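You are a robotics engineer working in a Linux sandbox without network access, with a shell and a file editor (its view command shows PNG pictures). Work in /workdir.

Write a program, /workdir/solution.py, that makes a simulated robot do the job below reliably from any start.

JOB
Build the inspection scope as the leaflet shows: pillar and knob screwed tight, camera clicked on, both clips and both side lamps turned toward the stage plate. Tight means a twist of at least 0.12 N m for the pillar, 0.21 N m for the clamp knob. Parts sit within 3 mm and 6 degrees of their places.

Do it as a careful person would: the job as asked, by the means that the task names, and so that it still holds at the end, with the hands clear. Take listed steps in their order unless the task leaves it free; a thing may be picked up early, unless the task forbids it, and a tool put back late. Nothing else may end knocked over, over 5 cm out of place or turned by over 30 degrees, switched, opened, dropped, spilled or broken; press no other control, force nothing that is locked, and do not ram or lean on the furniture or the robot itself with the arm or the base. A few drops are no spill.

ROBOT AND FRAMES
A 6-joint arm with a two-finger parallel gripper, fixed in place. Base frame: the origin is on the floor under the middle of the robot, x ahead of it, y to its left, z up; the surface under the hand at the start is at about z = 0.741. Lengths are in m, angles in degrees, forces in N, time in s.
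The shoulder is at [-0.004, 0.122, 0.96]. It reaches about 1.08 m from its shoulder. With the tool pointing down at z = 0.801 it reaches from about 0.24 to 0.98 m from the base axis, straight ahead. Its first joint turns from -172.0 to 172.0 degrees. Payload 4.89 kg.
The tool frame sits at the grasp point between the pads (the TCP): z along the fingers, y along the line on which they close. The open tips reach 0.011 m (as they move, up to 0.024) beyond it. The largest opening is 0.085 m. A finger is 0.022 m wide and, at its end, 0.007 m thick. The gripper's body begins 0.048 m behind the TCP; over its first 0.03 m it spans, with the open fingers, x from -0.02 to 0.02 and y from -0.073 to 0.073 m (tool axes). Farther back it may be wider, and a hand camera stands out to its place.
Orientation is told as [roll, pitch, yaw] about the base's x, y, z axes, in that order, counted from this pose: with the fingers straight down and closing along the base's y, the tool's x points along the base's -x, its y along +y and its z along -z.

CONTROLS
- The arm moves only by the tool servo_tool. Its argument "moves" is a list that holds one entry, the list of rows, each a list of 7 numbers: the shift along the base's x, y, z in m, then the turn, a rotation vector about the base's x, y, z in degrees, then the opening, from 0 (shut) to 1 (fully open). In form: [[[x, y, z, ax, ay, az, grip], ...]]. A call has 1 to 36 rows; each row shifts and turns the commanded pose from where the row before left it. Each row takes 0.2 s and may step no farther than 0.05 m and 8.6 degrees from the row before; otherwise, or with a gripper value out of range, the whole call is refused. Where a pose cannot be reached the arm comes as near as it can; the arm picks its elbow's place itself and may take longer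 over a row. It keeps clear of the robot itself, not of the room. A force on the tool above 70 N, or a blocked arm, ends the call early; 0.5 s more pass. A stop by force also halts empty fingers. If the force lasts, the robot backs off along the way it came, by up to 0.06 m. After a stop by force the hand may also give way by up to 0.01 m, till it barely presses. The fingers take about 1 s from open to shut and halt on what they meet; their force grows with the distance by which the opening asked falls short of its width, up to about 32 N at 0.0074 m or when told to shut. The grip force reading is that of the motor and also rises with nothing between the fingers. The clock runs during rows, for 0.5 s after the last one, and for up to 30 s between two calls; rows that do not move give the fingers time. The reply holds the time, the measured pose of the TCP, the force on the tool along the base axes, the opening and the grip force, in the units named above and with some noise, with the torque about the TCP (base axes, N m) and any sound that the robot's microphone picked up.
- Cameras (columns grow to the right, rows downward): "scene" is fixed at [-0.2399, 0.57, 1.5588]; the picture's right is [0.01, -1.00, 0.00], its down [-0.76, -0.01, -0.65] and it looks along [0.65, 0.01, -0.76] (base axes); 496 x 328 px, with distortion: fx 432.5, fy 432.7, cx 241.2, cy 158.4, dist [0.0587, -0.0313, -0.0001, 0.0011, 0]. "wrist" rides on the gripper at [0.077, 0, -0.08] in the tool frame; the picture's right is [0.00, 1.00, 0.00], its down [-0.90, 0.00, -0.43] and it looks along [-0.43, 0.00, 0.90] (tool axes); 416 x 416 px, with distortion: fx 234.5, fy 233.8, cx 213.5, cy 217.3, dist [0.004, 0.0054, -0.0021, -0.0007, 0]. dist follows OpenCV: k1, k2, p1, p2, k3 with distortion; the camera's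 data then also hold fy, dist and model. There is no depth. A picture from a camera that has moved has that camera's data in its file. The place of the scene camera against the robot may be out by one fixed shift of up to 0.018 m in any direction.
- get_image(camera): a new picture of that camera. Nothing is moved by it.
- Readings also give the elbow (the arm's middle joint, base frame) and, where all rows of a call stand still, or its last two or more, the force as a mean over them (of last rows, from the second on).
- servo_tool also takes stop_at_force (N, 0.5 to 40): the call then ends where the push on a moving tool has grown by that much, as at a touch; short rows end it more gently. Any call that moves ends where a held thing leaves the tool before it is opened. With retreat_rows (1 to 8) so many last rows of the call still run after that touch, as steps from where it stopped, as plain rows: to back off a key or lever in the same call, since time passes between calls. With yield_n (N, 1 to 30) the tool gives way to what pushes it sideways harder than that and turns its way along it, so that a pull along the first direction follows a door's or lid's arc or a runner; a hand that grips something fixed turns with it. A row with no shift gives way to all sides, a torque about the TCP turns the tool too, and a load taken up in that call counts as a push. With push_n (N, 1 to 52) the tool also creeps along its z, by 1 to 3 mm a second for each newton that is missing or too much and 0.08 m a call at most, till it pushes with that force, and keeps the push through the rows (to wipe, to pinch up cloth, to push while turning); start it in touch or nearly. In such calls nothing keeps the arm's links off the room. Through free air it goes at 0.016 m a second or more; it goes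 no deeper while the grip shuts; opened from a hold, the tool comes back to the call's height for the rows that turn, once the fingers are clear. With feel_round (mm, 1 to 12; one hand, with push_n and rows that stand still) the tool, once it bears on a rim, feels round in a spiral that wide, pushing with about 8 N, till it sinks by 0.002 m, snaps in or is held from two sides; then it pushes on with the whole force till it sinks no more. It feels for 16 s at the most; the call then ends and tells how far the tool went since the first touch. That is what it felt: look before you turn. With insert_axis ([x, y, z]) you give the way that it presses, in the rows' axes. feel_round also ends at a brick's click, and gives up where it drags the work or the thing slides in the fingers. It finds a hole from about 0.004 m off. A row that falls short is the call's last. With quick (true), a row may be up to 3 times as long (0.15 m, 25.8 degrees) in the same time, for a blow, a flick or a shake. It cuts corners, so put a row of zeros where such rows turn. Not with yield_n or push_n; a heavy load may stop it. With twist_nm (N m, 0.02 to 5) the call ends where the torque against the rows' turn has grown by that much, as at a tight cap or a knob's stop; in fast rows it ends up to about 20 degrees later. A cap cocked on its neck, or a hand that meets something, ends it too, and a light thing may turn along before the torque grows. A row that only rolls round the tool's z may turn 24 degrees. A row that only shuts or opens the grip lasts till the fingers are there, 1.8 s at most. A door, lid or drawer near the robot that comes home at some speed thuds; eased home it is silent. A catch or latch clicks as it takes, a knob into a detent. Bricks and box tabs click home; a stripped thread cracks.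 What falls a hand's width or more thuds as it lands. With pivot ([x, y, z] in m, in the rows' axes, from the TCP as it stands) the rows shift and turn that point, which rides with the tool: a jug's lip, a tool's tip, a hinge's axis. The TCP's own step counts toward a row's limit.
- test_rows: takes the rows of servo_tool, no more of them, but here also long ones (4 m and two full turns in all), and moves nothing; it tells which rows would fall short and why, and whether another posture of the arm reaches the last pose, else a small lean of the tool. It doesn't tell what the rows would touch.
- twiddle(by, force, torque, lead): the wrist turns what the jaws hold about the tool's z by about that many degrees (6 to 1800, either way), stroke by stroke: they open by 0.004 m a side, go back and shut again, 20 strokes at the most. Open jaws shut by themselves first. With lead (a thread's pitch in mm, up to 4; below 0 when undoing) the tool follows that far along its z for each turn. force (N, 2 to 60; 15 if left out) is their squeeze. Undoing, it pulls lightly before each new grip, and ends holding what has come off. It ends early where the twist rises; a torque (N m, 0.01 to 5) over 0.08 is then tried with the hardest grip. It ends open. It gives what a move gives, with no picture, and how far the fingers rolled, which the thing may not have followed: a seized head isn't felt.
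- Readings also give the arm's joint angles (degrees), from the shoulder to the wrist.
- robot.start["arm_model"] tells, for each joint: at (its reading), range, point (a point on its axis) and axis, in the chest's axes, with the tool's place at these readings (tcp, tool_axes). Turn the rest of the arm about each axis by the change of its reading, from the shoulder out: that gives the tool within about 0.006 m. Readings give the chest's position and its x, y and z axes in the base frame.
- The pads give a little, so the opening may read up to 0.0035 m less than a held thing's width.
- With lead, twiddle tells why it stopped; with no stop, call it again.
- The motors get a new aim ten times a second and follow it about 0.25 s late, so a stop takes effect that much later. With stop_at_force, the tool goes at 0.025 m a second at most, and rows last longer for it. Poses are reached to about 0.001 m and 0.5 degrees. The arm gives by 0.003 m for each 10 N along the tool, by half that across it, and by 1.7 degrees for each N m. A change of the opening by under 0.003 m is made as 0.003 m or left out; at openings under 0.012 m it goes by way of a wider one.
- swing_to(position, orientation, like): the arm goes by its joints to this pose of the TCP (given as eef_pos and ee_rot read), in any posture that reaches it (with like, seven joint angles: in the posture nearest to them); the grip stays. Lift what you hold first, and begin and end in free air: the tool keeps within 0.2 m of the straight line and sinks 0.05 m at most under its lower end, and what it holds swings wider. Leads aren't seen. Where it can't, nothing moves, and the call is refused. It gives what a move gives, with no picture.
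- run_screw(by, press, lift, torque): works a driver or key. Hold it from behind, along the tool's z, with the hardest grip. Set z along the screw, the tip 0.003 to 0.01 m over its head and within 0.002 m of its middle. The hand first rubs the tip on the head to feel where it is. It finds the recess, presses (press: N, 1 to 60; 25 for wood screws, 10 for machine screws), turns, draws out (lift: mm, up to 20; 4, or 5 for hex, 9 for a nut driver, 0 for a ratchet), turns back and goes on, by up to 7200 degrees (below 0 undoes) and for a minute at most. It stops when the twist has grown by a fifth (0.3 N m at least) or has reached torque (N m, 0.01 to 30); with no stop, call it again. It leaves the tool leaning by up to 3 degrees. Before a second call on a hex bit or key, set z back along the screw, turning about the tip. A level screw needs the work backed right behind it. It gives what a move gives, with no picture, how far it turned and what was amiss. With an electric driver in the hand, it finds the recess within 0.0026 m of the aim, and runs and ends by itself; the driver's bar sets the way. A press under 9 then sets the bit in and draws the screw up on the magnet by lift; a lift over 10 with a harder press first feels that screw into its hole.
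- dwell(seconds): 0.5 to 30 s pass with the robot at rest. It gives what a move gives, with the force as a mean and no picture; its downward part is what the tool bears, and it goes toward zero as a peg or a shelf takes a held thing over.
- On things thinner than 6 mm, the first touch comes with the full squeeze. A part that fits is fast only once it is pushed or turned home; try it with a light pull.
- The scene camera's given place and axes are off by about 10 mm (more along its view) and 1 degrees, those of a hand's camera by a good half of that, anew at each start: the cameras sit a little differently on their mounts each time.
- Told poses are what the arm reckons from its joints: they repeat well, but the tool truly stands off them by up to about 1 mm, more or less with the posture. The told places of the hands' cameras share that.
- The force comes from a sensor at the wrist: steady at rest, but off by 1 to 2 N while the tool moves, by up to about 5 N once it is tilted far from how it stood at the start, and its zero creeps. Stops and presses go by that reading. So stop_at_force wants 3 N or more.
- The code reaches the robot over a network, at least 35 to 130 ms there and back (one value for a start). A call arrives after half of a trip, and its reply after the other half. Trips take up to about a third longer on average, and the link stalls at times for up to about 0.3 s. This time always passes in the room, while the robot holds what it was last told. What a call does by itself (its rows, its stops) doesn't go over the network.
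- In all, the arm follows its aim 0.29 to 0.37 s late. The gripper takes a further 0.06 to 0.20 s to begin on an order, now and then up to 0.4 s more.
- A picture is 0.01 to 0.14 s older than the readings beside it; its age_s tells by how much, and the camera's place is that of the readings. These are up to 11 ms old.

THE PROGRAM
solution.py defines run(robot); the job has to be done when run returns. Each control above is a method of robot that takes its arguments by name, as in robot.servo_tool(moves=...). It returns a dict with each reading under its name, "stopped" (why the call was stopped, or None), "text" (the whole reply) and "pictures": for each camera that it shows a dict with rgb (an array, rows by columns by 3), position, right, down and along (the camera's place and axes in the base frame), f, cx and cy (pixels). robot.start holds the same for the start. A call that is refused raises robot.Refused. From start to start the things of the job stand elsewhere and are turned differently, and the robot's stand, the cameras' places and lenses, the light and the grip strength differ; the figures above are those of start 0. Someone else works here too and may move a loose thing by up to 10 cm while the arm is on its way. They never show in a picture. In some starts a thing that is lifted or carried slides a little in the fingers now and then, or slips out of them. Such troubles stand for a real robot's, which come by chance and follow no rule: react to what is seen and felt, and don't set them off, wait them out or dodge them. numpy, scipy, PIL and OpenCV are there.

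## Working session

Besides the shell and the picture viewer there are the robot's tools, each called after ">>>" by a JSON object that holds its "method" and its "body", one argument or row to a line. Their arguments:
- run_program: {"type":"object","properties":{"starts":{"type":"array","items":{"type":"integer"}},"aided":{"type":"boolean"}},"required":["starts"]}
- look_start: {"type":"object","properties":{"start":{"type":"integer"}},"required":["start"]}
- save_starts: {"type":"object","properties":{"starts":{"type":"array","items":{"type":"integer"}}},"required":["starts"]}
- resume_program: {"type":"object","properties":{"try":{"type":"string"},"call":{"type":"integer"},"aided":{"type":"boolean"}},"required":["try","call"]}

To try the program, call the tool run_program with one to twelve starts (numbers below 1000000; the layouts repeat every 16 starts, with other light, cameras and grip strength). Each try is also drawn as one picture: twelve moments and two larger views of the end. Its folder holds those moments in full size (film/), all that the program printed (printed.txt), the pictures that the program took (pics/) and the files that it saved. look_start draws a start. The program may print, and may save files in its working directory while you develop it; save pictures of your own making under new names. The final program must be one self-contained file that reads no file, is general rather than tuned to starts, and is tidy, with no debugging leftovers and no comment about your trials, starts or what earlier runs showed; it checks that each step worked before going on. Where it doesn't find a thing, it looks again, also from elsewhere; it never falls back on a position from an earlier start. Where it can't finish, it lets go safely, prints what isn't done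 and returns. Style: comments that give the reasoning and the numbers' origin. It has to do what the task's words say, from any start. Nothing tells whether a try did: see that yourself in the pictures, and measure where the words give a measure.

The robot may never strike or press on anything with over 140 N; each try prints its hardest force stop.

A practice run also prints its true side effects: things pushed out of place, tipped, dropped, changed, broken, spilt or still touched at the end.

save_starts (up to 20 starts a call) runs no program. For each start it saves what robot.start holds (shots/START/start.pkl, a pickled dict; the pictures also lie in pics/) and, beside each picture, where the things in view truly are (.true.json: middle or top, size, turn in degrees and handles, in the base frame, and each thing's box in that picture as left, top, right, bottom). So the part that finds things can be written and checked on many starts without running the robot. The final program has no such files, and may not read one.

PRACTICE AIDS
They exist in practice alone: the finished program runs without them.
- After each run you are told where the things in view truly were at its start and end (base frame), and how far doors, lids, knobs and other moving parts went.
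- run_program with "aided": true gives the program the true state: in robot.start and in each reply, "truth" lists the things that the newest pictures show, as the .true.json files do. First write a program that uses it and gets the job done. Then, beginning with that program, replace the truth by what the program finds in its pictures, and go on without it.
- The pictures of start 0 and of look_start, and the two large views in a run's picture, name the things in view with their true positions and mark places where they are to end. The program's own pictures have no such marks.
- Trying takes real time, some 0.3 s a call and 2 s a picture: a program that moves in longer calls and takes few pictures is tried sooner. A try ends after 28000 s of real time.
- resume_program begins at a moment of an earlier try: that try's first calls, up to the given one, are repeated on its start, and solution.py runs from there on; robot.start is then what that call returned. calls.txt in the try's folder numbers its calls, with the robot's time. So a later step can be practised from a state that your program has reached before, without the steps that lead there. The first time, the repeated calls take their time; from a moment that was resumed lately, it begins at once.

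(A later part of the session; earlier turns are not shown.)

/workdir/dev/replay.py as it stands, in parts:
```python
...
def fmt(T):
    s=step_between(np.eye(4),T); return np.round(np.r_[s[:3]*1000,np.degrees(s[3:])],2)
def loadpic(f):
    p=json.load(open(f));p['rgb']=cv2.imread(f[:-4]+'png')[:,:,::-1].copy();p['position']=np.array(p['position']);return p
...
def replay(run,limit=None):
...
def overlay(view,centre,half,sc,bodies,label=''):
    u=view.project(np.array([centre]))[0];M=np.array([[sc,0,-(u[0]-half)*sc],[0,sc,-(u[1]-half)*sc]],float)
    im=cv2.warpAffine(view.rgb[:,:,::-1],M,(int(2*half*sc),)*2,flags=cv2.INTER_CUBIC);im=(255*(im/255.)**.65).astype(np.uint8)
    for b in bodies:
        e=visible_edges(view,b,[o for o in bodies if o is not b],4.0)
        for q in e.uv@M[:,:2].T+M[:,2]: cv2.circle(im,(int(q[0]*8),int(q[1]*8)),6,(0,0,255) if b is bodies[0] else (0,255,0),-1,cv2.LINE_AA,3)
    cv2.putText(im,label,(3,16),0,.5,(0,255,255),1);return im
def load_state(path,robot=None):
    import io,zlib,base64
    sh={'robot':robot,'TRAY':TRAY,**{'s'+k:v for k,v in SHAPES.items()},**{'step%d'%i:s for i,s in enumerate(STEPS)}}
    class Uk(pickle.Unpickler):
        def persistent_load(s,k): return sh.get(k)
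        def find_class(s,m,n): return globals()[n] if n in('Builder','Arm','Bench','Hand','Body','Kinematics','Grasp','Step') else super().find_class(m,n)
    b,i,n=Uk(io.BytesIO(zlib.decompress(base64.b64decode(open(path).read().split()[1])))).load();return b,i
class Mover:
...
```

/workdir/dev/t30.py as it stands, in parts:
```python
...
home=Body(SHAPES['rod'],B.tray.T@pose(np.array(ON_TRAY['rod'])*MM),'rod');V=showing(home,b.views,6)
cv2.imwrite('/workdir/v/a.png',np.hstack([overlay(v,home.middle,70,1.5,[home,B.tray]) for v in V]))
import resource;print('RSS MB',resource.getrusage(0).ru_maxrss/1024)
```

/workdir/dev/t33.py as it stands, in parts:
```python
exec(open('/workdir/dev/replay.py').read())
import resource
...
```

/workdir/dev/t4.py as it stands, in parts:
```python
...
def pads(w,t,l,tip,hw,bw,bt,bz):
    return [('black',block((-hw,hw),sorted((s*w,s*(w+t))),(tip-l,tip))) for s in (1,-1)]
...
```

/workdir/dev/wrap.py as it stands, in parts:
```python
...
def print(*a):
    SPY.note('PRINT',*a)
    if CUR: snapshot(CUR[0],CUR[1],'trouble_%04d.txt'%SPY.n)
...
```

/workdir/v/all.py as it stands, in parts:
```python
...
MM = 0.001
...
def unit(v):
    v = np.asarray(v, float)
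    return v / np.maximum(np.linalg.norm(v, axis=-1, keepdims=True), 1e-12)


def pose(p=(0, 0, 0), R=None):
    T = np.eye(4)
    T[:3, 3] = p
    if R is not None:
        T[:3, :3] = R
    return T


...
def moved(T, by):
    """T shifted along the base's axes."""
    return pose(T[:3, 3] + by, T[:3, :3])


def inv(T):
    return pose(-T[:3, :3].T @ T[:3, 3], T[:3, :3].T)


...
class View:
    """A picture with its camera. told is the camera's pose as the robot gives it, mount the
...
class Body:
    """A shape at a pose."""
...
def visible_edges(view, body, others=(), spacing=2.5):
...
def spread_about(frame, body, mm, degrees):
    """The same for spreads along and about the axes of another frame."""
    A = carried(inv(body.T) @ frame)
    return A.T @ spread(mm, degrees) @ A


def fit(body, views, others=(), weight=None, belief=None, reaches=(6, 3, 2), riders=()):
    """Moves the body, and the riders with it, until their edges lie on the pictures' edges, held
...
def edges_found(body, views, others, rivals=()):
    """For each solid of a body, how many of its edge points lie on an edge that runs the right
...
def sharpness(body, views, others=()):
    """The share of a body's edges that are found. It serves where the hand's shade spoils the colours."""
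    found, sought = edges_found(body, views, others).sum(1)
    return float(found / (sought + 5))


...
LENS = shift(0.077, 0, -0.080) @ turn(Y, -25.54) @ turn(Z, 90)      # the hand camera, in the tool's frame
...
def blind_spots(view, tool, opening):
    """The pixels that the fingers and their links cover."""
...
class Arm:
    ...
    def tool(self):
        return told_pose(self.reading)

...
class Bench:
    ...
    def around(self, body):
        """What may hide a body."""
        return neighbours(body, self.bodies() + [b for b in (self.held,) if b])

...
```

```bash
cd /workdir && cat dev/replay.py; sed -n 1,110p src/45_find.py
```

```text
# offline replay of a run's wrist pictures; exec this, then B=replay('024_start26')
import glob,json,pickle,sys,time,os
exec(''.join(open(f).read() for f in sorted(glob.glob('/workdir/src/*.py'))))
np.set_printoptions(precision=2, suppress=True, linewidth=200)
def fmt(T):
    s=step_between(np.eye(4),T); return np.round(np.r_[s[:3]*1000,np.degrees(s[3:])],2)
def loadpic(f):
    p=json.load(open(f));p['rgb']=cv2.imread(f[:-4]+'png')[:,:,::-1].copy();p['position']=np.array(p['position']);return p
class Replay:
    class Refused(Exception): pass
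    def __init__(s,run):
        k=int(run.split('start')[1])%16;s.start=pickle.load(open(f'/workdir/shots/{k}/start.pkl','rb'));d=f'/workdir/runs/{run}/pics/'
        s.start['pictures']={c:loadpic(d+f'000_{c}.json') for c in('scene','wrist')}
        s.files=sorted(glob.glob(d+'*_wrist.json'),key=lambda f:int(os.path.basename(f).split('_')[0]))[1:];s.i=0
        s.off=np.zeros(3);s.start['eef_pos']=(View(s.start['pictures']['wrist']).T@inv(LENS))[:3,3]
def replay(run,limit=None):
    R=Replay(run);b=Builder(R);arm=b.arm
    def look(target,distance,terrain,**k):
        if R.i>=(limit or len(R.files)): raise NoWay('no more')
        # the next recorded picture, if it looks at about the target
        p=loadpic(R.files[R.i]);p['position']=p['position']-R.off;v=View(p,arm.mount);v.file=R.files[R.i]
        v.tool,v.opening=v.told@inv(LENS),FULL;v.blind=blind_spots(v,v.tool,v.opening)
        c=apply(inv(v.T),target)
        if np.abs(c[:2]/c[2]).max()>0.8 or c[2]<0: raise NoWay('elsewhere')
        R.i+=1;b.views.append(v);return v
    b.views=[];arm.look=look;return b
def overlay(view,centre,half,sc,bodies,label=''):
    u=view.project(np.array([centre]))[0];M=np.array([[sc,0,-(u[0]-half)*sc],[0,sc,-(u[1]-half)*sc]],float)
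    im=cv2.warpAffine(view.rgb[:,:,::-1],M,(int(2*half*sc),)*2,flags=cv2.INTER_CUBIC);im=(255*(im/255.)**.65).astype(np.uint8)
    for b in bodies:
        e=visible_edges(view,b,[o for o in bodies if o is not b],4.0)
        for q in e.uv@M[:,:2].T+M[:,2]: cv2.circle(im,(int(q[0]*8),int(q[1]*8)),6,(0,0,255) if b is bodies[0] else (0,255,0),-1,cv2.LINE_AA,3)
    cv2.putText(im,label,(3,16),0,.5,(0,255,255),1);return im
def load_state(path,robot=None):
    import io,zlib,base64
    sh={'robot':robot,'TRAY':TRAY,**{'s'+k:v for k,v in SHAPES.items()},**{'step%d'%i:s for i,s in enumerate(STEPS)}}
    class Uk(pickle.Unpickler):
        def persistent_load(s,k): return sh.get(k)
        def find_class(s,m,n): return globals()[n] if n in('Builder','Arm','Bench','Hand','Body','Kinematics','Grasp','Step') else super().find_class(m,n)
    b,i,n=Uk(io.BytesIO(zlib.decompress(base64.b64decode(open(path).read().split()[1])))).load();return b,i
class Mover:
    class Refused(Exception): pass
    def __init__(s): s.g=1
    def servo_tool(s,moves,**k):
        T=s.arm.aim
        return {'stopped':None,'text':'','eef_pos':T[:3,3],'ee_rot':Rotation.from_matrix((T@DOWN)[:3,:3]).as_euler('xyz',degrees=True),'gripper_width':s.w}


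# ---------------------------------------------------------------- finding things

def ramp(x, zero, one):
    return np.clip((x - zero) / (one - zero), 0, 1)


def tints(rgb):
    """Log brightness, log green/red and log blue/green. Light and colour cast only add to these."""
    r, g, b = cv2.split(cv2.GaussianBlur(rgb.astype(np.float32), (0, 0), 0.9) + 4)
    return np.dstack([np.log((r + g + b) / 3), np.log(g / r), np.log(b / g)])


def mat_tint(views):
    """The tints of the mat, the only large teal thing, as one camera shows them."""
    t = np.concatenate([tints(v.rgb)[~v.blind] for v in views])
    return np.median(t[(t[:, 1] > 0.15) & (np.abs(t[:, 2]) < 0.22)], axis=0)


def paint(view, mat):
    """Gives the view a map for each colour, from 0 to 255. The numbers are tints measured against the mat's."""
    light, a, c = cv2.split(tints(view.rgb) - mat.astype(np.float32))

    def near(a0, c0, inner, outer):
        return ramp(np.hypot(a - a0, c - c0), outer, inner)

    teal = cv2.resize(near(0, 0, 0.07, 0.14) * ~view.blind, None, None, 1 / 8, 1 / 8, cv2.INTER_AREA)
    lit, share = (cv2.GaussianBlur(m, (0, 0), 6) for m in (teal * cv2.resize(light, teal.shape[::-1]), teal))
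    shade = light - cv2.resize(lit / (share + 0.02), light.shape[::-1])      # against the mat nearby

    # Steel is a mirror: greyish, and unlike its surroundings on every side. Printed lines and the
    # borders of large things are not steel.
    n = int(np.clip(6.5 / max(view.eye[2] - MAT_LEVEL, 0.1), 18, 45))       # about 28 mm, in pixels
    wide, fine = (tints(cv2.medianBlur(view.rgb, size)) for size in (n * 3 // 2 | 1, 5))

    def unlike(difference):
        d = np.abs(difference)
        return np.maximum(ramp(d[..., 0], 0.04, 0.14), ramp(np.hypot(d[..., 1], d[..., 2]), 0.02, 0.06))

    around, (h, w) = np.pad(wide, ((n, n), (n, n), (0, 0)), "edge"), light.shape
    sides = [(round(n + n * np.sin(t)), round(n + n * np.cos(t))) for t in np.arange(8) * np.pi / 4]
    odd = np.min([unlike(fine - around[i:i + h, j:j + w]) for i, j in sides], axis=0)
    border = unlike(cv2.morphologyEx(wide, cv2.MORPH_GRADIENT, np.ones((3, 3), np.uint8)) / 1.5)
    grey = near(-0.33, -0.04, 0.17, 0.33) * ramp(shade, -0.9, -0.6)
    view.colours = {
        "teal": near(0, 0, 0.07, 0.14),
        "wood": near(-0.6, -0.32, 0.08, 0.16),
        "tray": near(-0.31, 0, 0.03, 0.06) * ramp(light, -0.6, -0.3),
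        "white": near(-0.36, -0.06, 0.04, 0.08) * ramp(light, -0.1, 0.25),
        "lit": np.maximum(near(-0.36, -0.06, 0.04, 0.08) * ramp(light, -0.3, 0), near(-0.45, -0.56, 0.12, 0.22)),
        "black": near(-0.3, 0, 0.15, 0.3) * ramp(shade, -0.15, -0.45),
        "blue": ramp(c, 0.1, 0.2),
        "brass": ramp(c, -0.45, -0.65) * ramp(a, -1.1, -0.9),
        "red": ramp(a, -0.75, -0.95) * ramp(c, -0.5, -0.35),
        "steel": grey * odd * (1 - border),
        "wire": grey * np.maximum(odd, unlike(tints(view.rgb) - fine)),
    }
    view.colours = {name: (255 * m + 0.5).astype(np.uint8) for name, m in view.colours.items()}
    return view


def silhouette(view, body, first_solid=0):
    """The pixels that a body covers, from one of its solids on."""
    mask = np.zeros(view.blind.shape, np.uint8)
    c = apply(inv(view.T) @ body.T, body.shape.triangles[body.shape.triangle_solid >= first_solid])
    c = c[(c[:, :, 2].min(1) > 0.02) & (np.linalg.det(c) < 0)]
    for corners in np.round(view.pixels(c) * 8).astype(np.int32):
        cv2.fillConvexPoly(mask, corners, 1, shift=3)
    return mask


def find_rectangle(views, inside, outside, size, around, reach, pitch, yaws):
    """The level rectangle that holds the most of one colour and the least of the others, within
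    reach of a pose and at its height."""
    steps = np.arange(-reach, reach, pitch)
    grid = apply(around, np.stack([*np.meshgrid(steps, steps), np.zeros((len(steps),) * 2)], -1))
    votes, count = 0.0, 0.3
    for view in views:
        c = apply(inv(view.T), grid)
        uv = view.pixels(c)
        seen = view.shows(uv) & (c[..., 2] > 0.05)
        votes += seen * sample(view.colours[inside] / 255 - sum(view.colours[name] / 255 for name in outside), uv)
        count += seen
    votes, found = (votes / count).astype(np.float32), []
    for yaw in yaws:
        M = cv2.getRotationMatrix2D((reach / pitch,) * 2, float(yaw), 1)
        box = tuple(int(n) | 1 for n in np.asarray(size) / pitch)
        _, best, _, at = cv2.minMaxLoc(cv2.blur(cv2.warpAffine(votes, M, votes.shape), box, borderType=cv2.BORDER_CONSTANT))
        found.append((best, yaw, *(cv2.invertAffineTransform(M) @ (*at, 1) * pitch - reach)))
    best, yaw, x, y = max(found)
    return around @ shift(x, y) @ turn(Z, yaw), best


def showing(body, views, most=4):
    """The nearest views that show most of a body."""
    points = apply(body.T, body.shape.skin[::max(1, len(body.shape.skin) // 30)])
    ranked = []
    for view in views:
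        share = view.shows(view.project(points)).mean() * (apply(inv(view.T), body.middle)[2] > 0.03)
        if share > 0.4:
            ranked.append((np.linalg.norm(view.eye - body.middle) / share, len(ranked), view))
    return [view for _, _, view in sorted(ranked)[:most]]


def reaches_for(body, views, doubt):
    """Search ranges in pixels, from one that covers a doubt in metres down to the finest."""
    first = np.clip(doubt * views[0].focal[0] / np.linalg.norm(views[0].eye - body.middle), 3, 20)
    return tuple(np.geomspace(first, 2, 2 + int(np.log(first / 2) / 0.55)).round())
```

```bash
cd /workdir && sed -n 110,280p src/45_find.py; head -30 runs/026_start42/calls.txt; ls runs/026_start42/pics | head -5
```

```text
def edges_found(body, views, others, rivals=()):
    """For each solid of a body, how many of its edge points lie on an edge that runs the right
    way, and how many were sought. The edges of rivals don't count."""
    edges = np.zeros((2, len(body.shape.colours)))
    for view in views:
        m = Match(view, body, others, 2)
        residuals, weights = m.equations(1.3)[:2]
        at, n = m.e.uv + m.e.normal * residuals[:, None], m.e.normal
        across, along = (((sample(view.smooth, at + d) - sample(view.smooth, at - d)) ** 2).sum(1)
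                         for d in (n * 0.8, n[:, ::-1] * (0.8, -0.8)))
        own = ~claimed(view, m.e, rivals)
        np.add.at(edges[0], body.shape.solid[m.e.index], own * weights * across / (across + 2 * along + 1e-3))
        np.add.at(edges[1], body.shape.solid[m.e.index], own)
    return edges


def sharpness(body, views, others=()):
    """The share of a body's edges that are found. It serves where the hand's shade spoils the colours."""
    found, sought = edges_found(body, views, others).sum(1)
    return float(found / (sought + 5))


def likeness(body, views, others=()):
    """How well views bear a body out, from 0 to 1: each of its solids must have its edges and its colour."""
    s = body.shape
    edges, colours = edges_found(body, views, others, others), np.zeros((2, len(s.colours)))
    pick = np.arange(0, len(s.skin), max(1, len(s.skin) // 150))
    for view in views:
        eye, points = apply(inv(body.T), view.eye), apply(body.T, s.skin[pick])
        uv = view.project(points)
        seen = ((unit(eye - s.skin[pick]) * s.skin_normals[pick]).sum(1) > 0.3) & view.shows(uv)
        seen[seen] = ~s.hides(eye, s.skin[pick[seen]])
        for other in others:
            seen[seen] = ~other.hides(view.eye, points[seen])
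        for k, name in enumerate(s.colours):
            values = sample(view.colours[name], uv[seen & (s.skin_solid[pick] == k)])
            colours[:, k] += values.sum() / 255, len(values)
    if not edges[1].any():
        return 0.0
    scores = (edges[0] / (edges[1] + 3) + 0.02) * (0.15 + 0.85 * ramp((colours[0] + 0.4) / (colours[1] + 1), 0, 0.5))
    return float(np.exp(np.average(np.log(scores), weights=np.sqrt(edges[1]))))


def neighbours(body, bodies, reach=0.12):
    return [b for b in bodies if b is not body and b.shape is not MAT
            and np.linalg.norm(b.middle - body.middle) < b.shape.radius + body.shape.radius + reach]


class Finder:
    """Searches a stretch of the bench in a set of views. Colours, looked up at several heights, give
    the likely places of a shape in each of its resting poses; its edges then decide between them."""
    PITCH = 3 * MM
    HEIGHTS = np.array([0, 6, 12, 20, 30, 45, 65, 90, 120]) * MM

    def __init__(self, views, mat, middle=(0, -0.04), half=(0.51, 0.34)):
        self.views, self.mat = views, mat
        xs, ys = (np.arange(m - h, m + h, self.PITCH) for m, h in zip(middle, half))
        self.grid = np.stack([*np.meshgrid(xs, ys), np.zeros((len(ys), len(xs)))], -1)
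        self.free = [v.shows(np.moveaxis(np.indices(v.blind.shape)[::-1], 0, -1)).astype(np.uint8) for v in views]
        self.known, self.places = [], {}

    def explain(self, body, slab=False):
        """Takes a known body's pixels out of the evidence, but for a slab that things may lie on."""
        self.known.append(body)
        for view, free in zip(self.views, self.free):
            mask = silhouette(view, body, int(slab))
            free[cv2.dilate(mask, np.ones((3, 3), np.uint8)) > 0] = 0

    def evidence(self, colour, level):
        if level not in self.places:
            self.places[level] = []
            for view in self.views:
                c = apply(inv(view.T) @ self.mat, self.grid + Z * self.HEIGHTS[level])
                uv = np.clip(view.pixels(c), -9, 999).astype(np.float32)
                weight = (c[..., 2] > 0.05) * 0.1 / (c * c).sum(-1)
                self.places[level].append((cv2.convertMaps(uv, None, cv2.CV_16SC2), weight.astype(np.float16)))
        total, count = np.zeros((2, *self.grid.shape[:2]), np.float32)
        for view, free, (maps, weight) in zip(self.views, self.free, self.places[level]):
            weight = weight.astype(np.float32) / 255
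            total += weight * cv2.remap(view.colours[colour] * free, *maps, cv2.INTER_LINEAR)
            count += weight * cv2.remap(255 * free, *maps, cv2.INTER_LINEAR)
        return total / (count + 0.25)

    def template(self, shape, rest):
        """(x, y, level, colour, weight): points on the shape count for it, points just beside it against."""
        skin, normals = apply(rest, shape.skin), shape.skin_normals @ rest[:3, :3].T
        names = shape.colours[shape.skin_solid]
        upper = np.nonzero(normals[:, 2] > -0.3)[0]
        on = upper[np.linspace(0, len(upper) - 1, 36).astype(int)]
        inner = skin[on] - normals[on] * 2 * MM
        near = cKDTree(skin[:, :2])
        low, high = skin.min(0)[:2] - 0.012, skin.max(0)[:2] + 0.012
        beside = np.stack(np.meshgrid(*(np.arange(a, b, 2 * MM) for a, b in zip(low, high))), -1).reshape(-1, 2)
        distance, nearest = near.query(beside)
        ring = np.nonzero((distance > 6 * MM) & (distance < 9 * MM))[0]
        ring = ring[np.linspace(0, len(ring) - 1, 24).astype(int)]
        tops = [skin[i, 2].max() for i in near.query_ball_point(skin[nearest[ring], :2], 4 * MM)]
        rows = [(*p, name, 1 / 36) for p, name in zip(inner, names[on])]
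        rows += [(*p, z, name, -0.7 / 24) for p, z, name in zip(beside[ring], tops, names[nearest[ring]])]
        return [(x, y, int(np.abs(self.HEIGHTS - z).argmin()), name, w) for x, y, z, name, w in rows]

    def guesses(self, shape, rests, spots):
        """Poses on the mat's level at the likeliest spots, a few for each."""
        pad, maps, layers, poses = 50, {}, [], []
        rows, columns = self.grid.shape[:2]
        for rest, yaws in rests:
            template = self.template(shape, rest)
            for _, _, level, colour, _ in template:
                if (colour, level) not in maps:
                    maps[colour, level] = np.pad(self.evidence(colour, level), pad)
            for yaw in yaws:
                R, score = turn(Z, yaw), np.zeros((rows, columns), np.float32)
                for x, y, level, colour, weight in template:
                    j, i = np.round(R[:2, :2] @ (x, y) / self.PITCH).astype(int) + pad
                    score += np.float32(weight) * maps[colour, level][i:i + rows, j:j + columns]
                layers.append(score)
                poses.append(R @ rest)
        best, found = functools.reduce(np.maximum, layers), []
        floor = max(0.06, 0.3 * best.max())
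        for _ in range(spots):
            i, j = np.unravel_index(best.argmax(), best.shape)
            if best[i, j] < floor:
                break
            window = np.s_[max(i - 3, 0):i + 4, max(j - 3, 0):j + 4]
            peaks, kept = np.array([layer[window].max() for layer in layers]), []
            for k in np.argsort(-peaks):
                if peaks[k] > 0.6 * peaks.max() and len(kept) < 8 and all(turn_between(poses[k], T) > 35 for T in kept):
                    kept.append(poses[k])
                    place = self.grid[window].reshape(-1, 3)[layers[k][window].argmax()]
                    found.append(self.mat @ moved(poses[k], place))
            best[max(i - 5, 0):i + 6, max(j - 5, 0):j + 6] = 0
        return found

    def find(self, name, shape, rests, floor, spots=4):
        """Bodies that may be this part, the likeliest first, each with its likeness.
        floor: the terrain of what it may lie on."""
        found = []
        for T in self.guesses(shape, rests, spots):
            body = Body(shape, floor.carrying(shape, T), name)
            views, others = showing(body, self.views), neighbours(body, self.known)
            if views:
                fit(body, views, others, spread_about(pose(body.middle), body, (6, 6, 1.5), (3, 3, 15)),
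                    reaches=reaches_for(body, views, 0.016 if shape.radius > 0.06 else 0.006))
                body.likeness = likeness(body, views, others)
                found.append(body)
        return sorted(found, key=lambda b: -b.likeness)


def front_first(camera, views):
    """The camera's pose with its label toward -y, and how clearly the views show that. The label
    is a light band 29 mm up one face, and a dark port lies 22.5 mm up the face opposite."""
    def mark(face, view, width, height):
        u, v = np.meshgrid(np.linspace(-width, width, 12), np.linspace(-1.5, 1.5, 3))
        patches = [view.project(apply(face, np.dstack([u, 0 * u - 23, v + z]) * MM)) for z in (height, 37, 15)]
        if unit(view.eye - apply(face, (0, -0.023, 0.026))) @ -face[:3, 1] < 0.3 or not view.shows(np.array(patches)).all():
            return np.nan
        middle, above, below = (np.log(sample(view.smooth, p)[..., 1].mean() + 5) for p in patches)
        return np.median([middle - above, middle - below, 0])

    def seen(marks):
        marks = [m for m in marks if not np.isnan(m)]
        return np.mean(marks) if marks else 0.0

    faces = [camera.T @ turn(Z, 90 * k) for k in range(4)]
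    scores = np.array([seen(mark(faces[k], v, 12, 29) for v in views) - seen(mark(faces[k - 2], v, 4.5, 22.5) for v in views)
                       for k in range(4)])
    return faces[scores.argmax()], scores.max() - np.sort(scores)[-2]
1 3.5 s servo_tool
2 3.6 s get_image
3 5.7 s servo_tool
4 5.8 s get_image
5 8.9 s servo_tool
6 9.0 s get_image
7 12.1 s servo_tool
8 12.2 s get_image
9 15.5 s servo_tool
10 15.6 s get_image
11 18.1 s servo_tool
12 18.2 s get_image
13 21.5 s servo_tool
14 21.6 s get_image
15 23.9 s servo_tool
16 24.0 s get_image
17 26.3 s servo_tool
18 26.4 s get_image
19 44.9 s servo_tool
20 45.0 s get_image
21 47.3 s servo_tool
22 47.4 s get_image
23 50.6 s servo_tool
24 50.7 s get_image
25 53.9 s servo_tool
26 53.9 s get_image
27 56.7 s servo_tool
28 56.8 s get_image
29 59.6 s servo_tool
30 59.7 s get_image
000_scene.json
000_scene.png
000_wrist.json
000_wrist.png
002_wrist.json
```

```bash
cd /workdir && cat > dev/t34.py <<'EOF'
exec(open('/workdir/dev/replay.py').read())
run,tr=sys.argv[1:3];calls=list(map(int,sys.argv[3:]))
b,i=load_state(f'/workdir/runs/{run}/trouble_{int(tr):04d}.txt',Mover());arm,hand=b.arm,b.hand;body=b.bench.held
def getview(n):
    p=loadpic(f'/workdir/runs/{run}/pics/{n:03d}_wrist.json');p['position']=p['position']-np.median(arm.offsets,axis=0);v=View(p,arm.mount)
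    v.tool,v.opening=v.told@inv(LENS),arm.opening;v.blind=blind_spots(v,v.tool,v.opening);return v
T0=inv(hand.grasp.T);print(fmt(inv(T0)@hand.trusted));ims=[]
for n in calls:
    v=getview(n);others=b.bench.around(body);row=[]
    believed=v.tool@T0;contact=believed@hand.grasp.contact;across=unit(np.cross(v.tool[:3,1],Z));pads=pose(contact[:3,3],np.c_[across,v.tool[:3,1],np.cross(across,v.tool[:3,1])])
    fits=[]
    for s in np.arange(0,-13,-1.):
        body.T=T=moved(believed,pads[:3,2]*s*MM)
        w=spread_about(T@inv(believed)@pads,body,(.4,.4,.5),np.inf)+spread_about(T@hand.grasp.contact,body,np.inf,(.3,1,3))
        fit(body,[v],others,w,reaches=(5,3,2,2));fits.append(Body(body.shape,body.T))
        row.append(sharpness(body,[v],others))
    k=int(np.argmax(row[2:]))+2
    d=[(lambda e:'%.1f/%d'%tuple(e))(edges_found(a,[v],others,[c]).sum(1)) for a,c in((fits[0],fits[k]),(fits[k],fits[0]))]
    print(n,np.array(row),-k,d,len(visible_edges(v,body,others).index))
    ims.append(overlay(v,fits[0].middle,130,1.2,[fits[k]],str(n)))
cv2.imwrite('/workdir/v/a.png',np.hstack(ims[:5]))
EOF
python dev/t34.py 026_start42 237 75 78 81 84 87 239 241 244 247 387 389 392 395 538 540
```

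```text
[-0.08  0.3  -1.16  0.22  0.06 -0.  ]Traceback (most recent call last):
  File "/workdir/dev/t34.py", line 9, in <module>
    v=getview(n);others=b.bench.around(body);row=[]
  File "/workdir/dev/t34.py", line 5, in getview
    p=loadpic(f'/workdir/runs/{run}/pics/{n:03d}_wrist.json');p['position']=p['position']-np.median(arm.offsets,axis=0);v=View(p,arm.mount)
  File "<string>", line 8, in loadpic
FileNotFoundError: [Errno 2] No such file or directory: '/workdir/runs/026_start42/pics/075_wrist.json'
```

View /workdir/v/a.png

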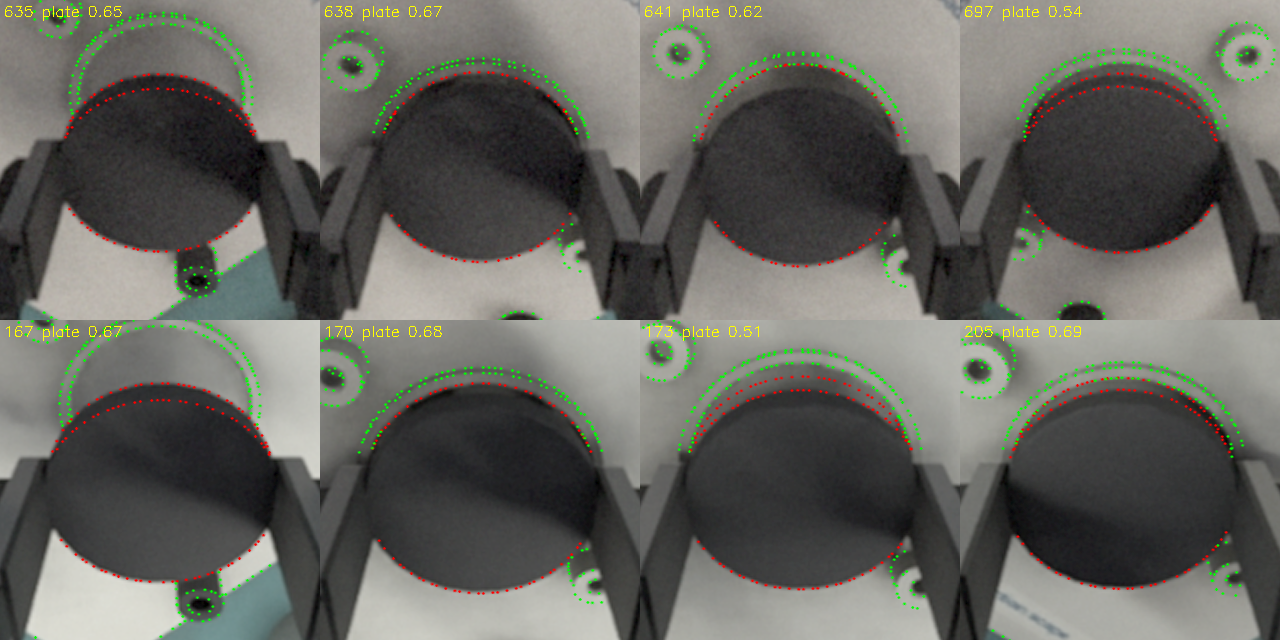

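```bash
cd /workdir && ls runs/026_start42/pics | grep json | sed 's/_wrist.json//' | sort -n | tr '\n' ' ' | cut -c1-700; echo; sed -n 72,79p runs/026_start42/calls.txt
```

```text
000 000_scene.json 002 005 007 010 012 015 017 020 022 025 027 030 032 035 037 040 042 045 048 050 053 055 058 061 063 066 069 071 074 076 078 081 083 087 094 098 102 105 108 277 279 282 285 433 435 438 441 590 592 598 600 602 605 607 611 617 619 622 625 634 636 639 641 643 645 647 650 656 658 661 664 672 674 676 678 680 683 689 691 694 697 699 701 708 710 712 715 721 723 726 728 730 736 739 741 744 750 752 755 758 762 764 766 768 770 772 774 776 779 782 788 791 794 797 806 809 811 813 815 817 819 821 823 825 828 834 837 840 843 849 851 853 855 857 859 861 863 865 868 874 876 879 882 889 891 893 895 897 900 906 908 911 914 923 925 927 929 931 935 941 943 946 949 956 958 960 962 964 967 973 9

72 151.1 s servo_tool
73 152.8 s servo_tool
74 155.5 s servo_tool
75 155.6 s get_image
76 160.4 s servo_tool
77 164.8 s servo_tool
78 164.9 s get_image
79 166.5 s servo_tool
```

```bash
cd /workdir && cat >> dev/replay.py <<'EOF'
def picfile(run,n):
    calls=[int(l.split()[0]) for l in open(f'/workdir/runs/{run}/calls.txt') if 'get_image' in l]
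    files=sorted(glob.glob(f'/workdir/runs/{run}/pics/*_wrist.json'),key=lambda f:int(os.path.basename(f).split('_')[0]))[1:]
    assert len(calls)==len(files),(len(calls),len(files))
    return files[calls.index(n)]
EOF
sed -i "s|loadpic(f'/workdir/runs/{run}/pics/{n:03d}_wrist.json')|loadpic(picfile(run,n))|" dev/t34.py; python dev/t34.py 026_start42 237 75 78 81 84 87 239 241 244 247 387 389 392 395 538 540
```

```text
[-0.08  0.3  -1.16  0.22  0.06 -0.  ]
75 [0.35 0.36 0.37 0.37 0.36 0.23 0.2  0.2  0.22 0.23 0.19 0.2  0.2 ] -2 ['0.1/1', '0.7/2'] 141
78 [0.33 0.33 0.34 0.37 0.38 0.38 0.38 0.28 0.26 0.28 0.27 0.25 0.24] -5 ['13.3/65', '24.9/61'] 140
81 [0.26 0.26 0.3  0.3  0.33 0.32 0.32 0.22 0.23 0.24 0.23 0.22 0.2 ] -4 ['9.3/63', '22.8/59'] 141
84 [0.24 0.23 0.26 0.28 0.29 0.3  0.29 0.2  0.19 0.21 0.19 0.21 0.19] -5 ['8.5/65', '22.3/61'] 142
87 [0.27 0.27 0.28 0.31 0.32 0.33 0.33 0.21 0.21 0.22 0.22 0.2  0.21] -5 ['8.7/63', '23.1/61'] 141
239 [0.28 0.28 0.29 0.32 0.34 0.35 0.35 0.35 0.25 0.24 0.24 0.25 0.25] -7 ['9.5/65', '22.8/61'] 140
241 [0.33 0.32 0.33 0.38 0.39 0.4  0.4  0.4  0.3  0.27 0.28 0.28 0.29] -6 ['8.1/62', '25.1/60'] 142
244 [0.3  0.31 0.3  0.34 0.35 0.35 0.36 0.35 0.29 0.25 0.25 0.25 0.24] -6 ['8.9/61', '22.5/59'] 143
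247 [0.29 0.29 0.28 0.34 0.34 0.35 0.36 0.36 0.26 0.24 0.23 0.24 0.24] -7 ['7.8/73', '27.6/71'] 141
387 [0.31 0.31 0.31 0.3  0.33 0.34 0.36 0.36 0.36 0.32 0.25 0.26 0.28] -8 ['8.2/63', '19.9/57'] 142
389 [0.29 0.33 0.35 0.35 0.37 0.39 0.41 0.4  0.4  0.39 0.31 0.31 0.3 ] -6 ['12.7/76', '29.4/81'] 144
392 [0.3  0.3  0.32 0.37 0.37 0.38 0.38 0.39 0.39 0.36 0.31 0.27 0.28] -7 ['9.1/72', '23.1/67'] 141
395 [0.3  0.31 0.32 0.38 0.39 0.37 0.39 0.39 0.39 0.33 0.31 0.26 0.27] -8 ['9.7/74', '24.0/68'] 142
538 [0.28 0.27 0.25 0.28 0.29 0.28 0.33 0.36 0.38 0.39 0.4  0.39 0.38] -10 ['12.2/85', '28.2/87'] 144
540 [0.3  0.32 0.33 0.35 0.35 0.36 0.41 0.43 0.45 0.46 0.47 0.47 0.47] -11 ['10.9/77', '31.5/76'] 144
```

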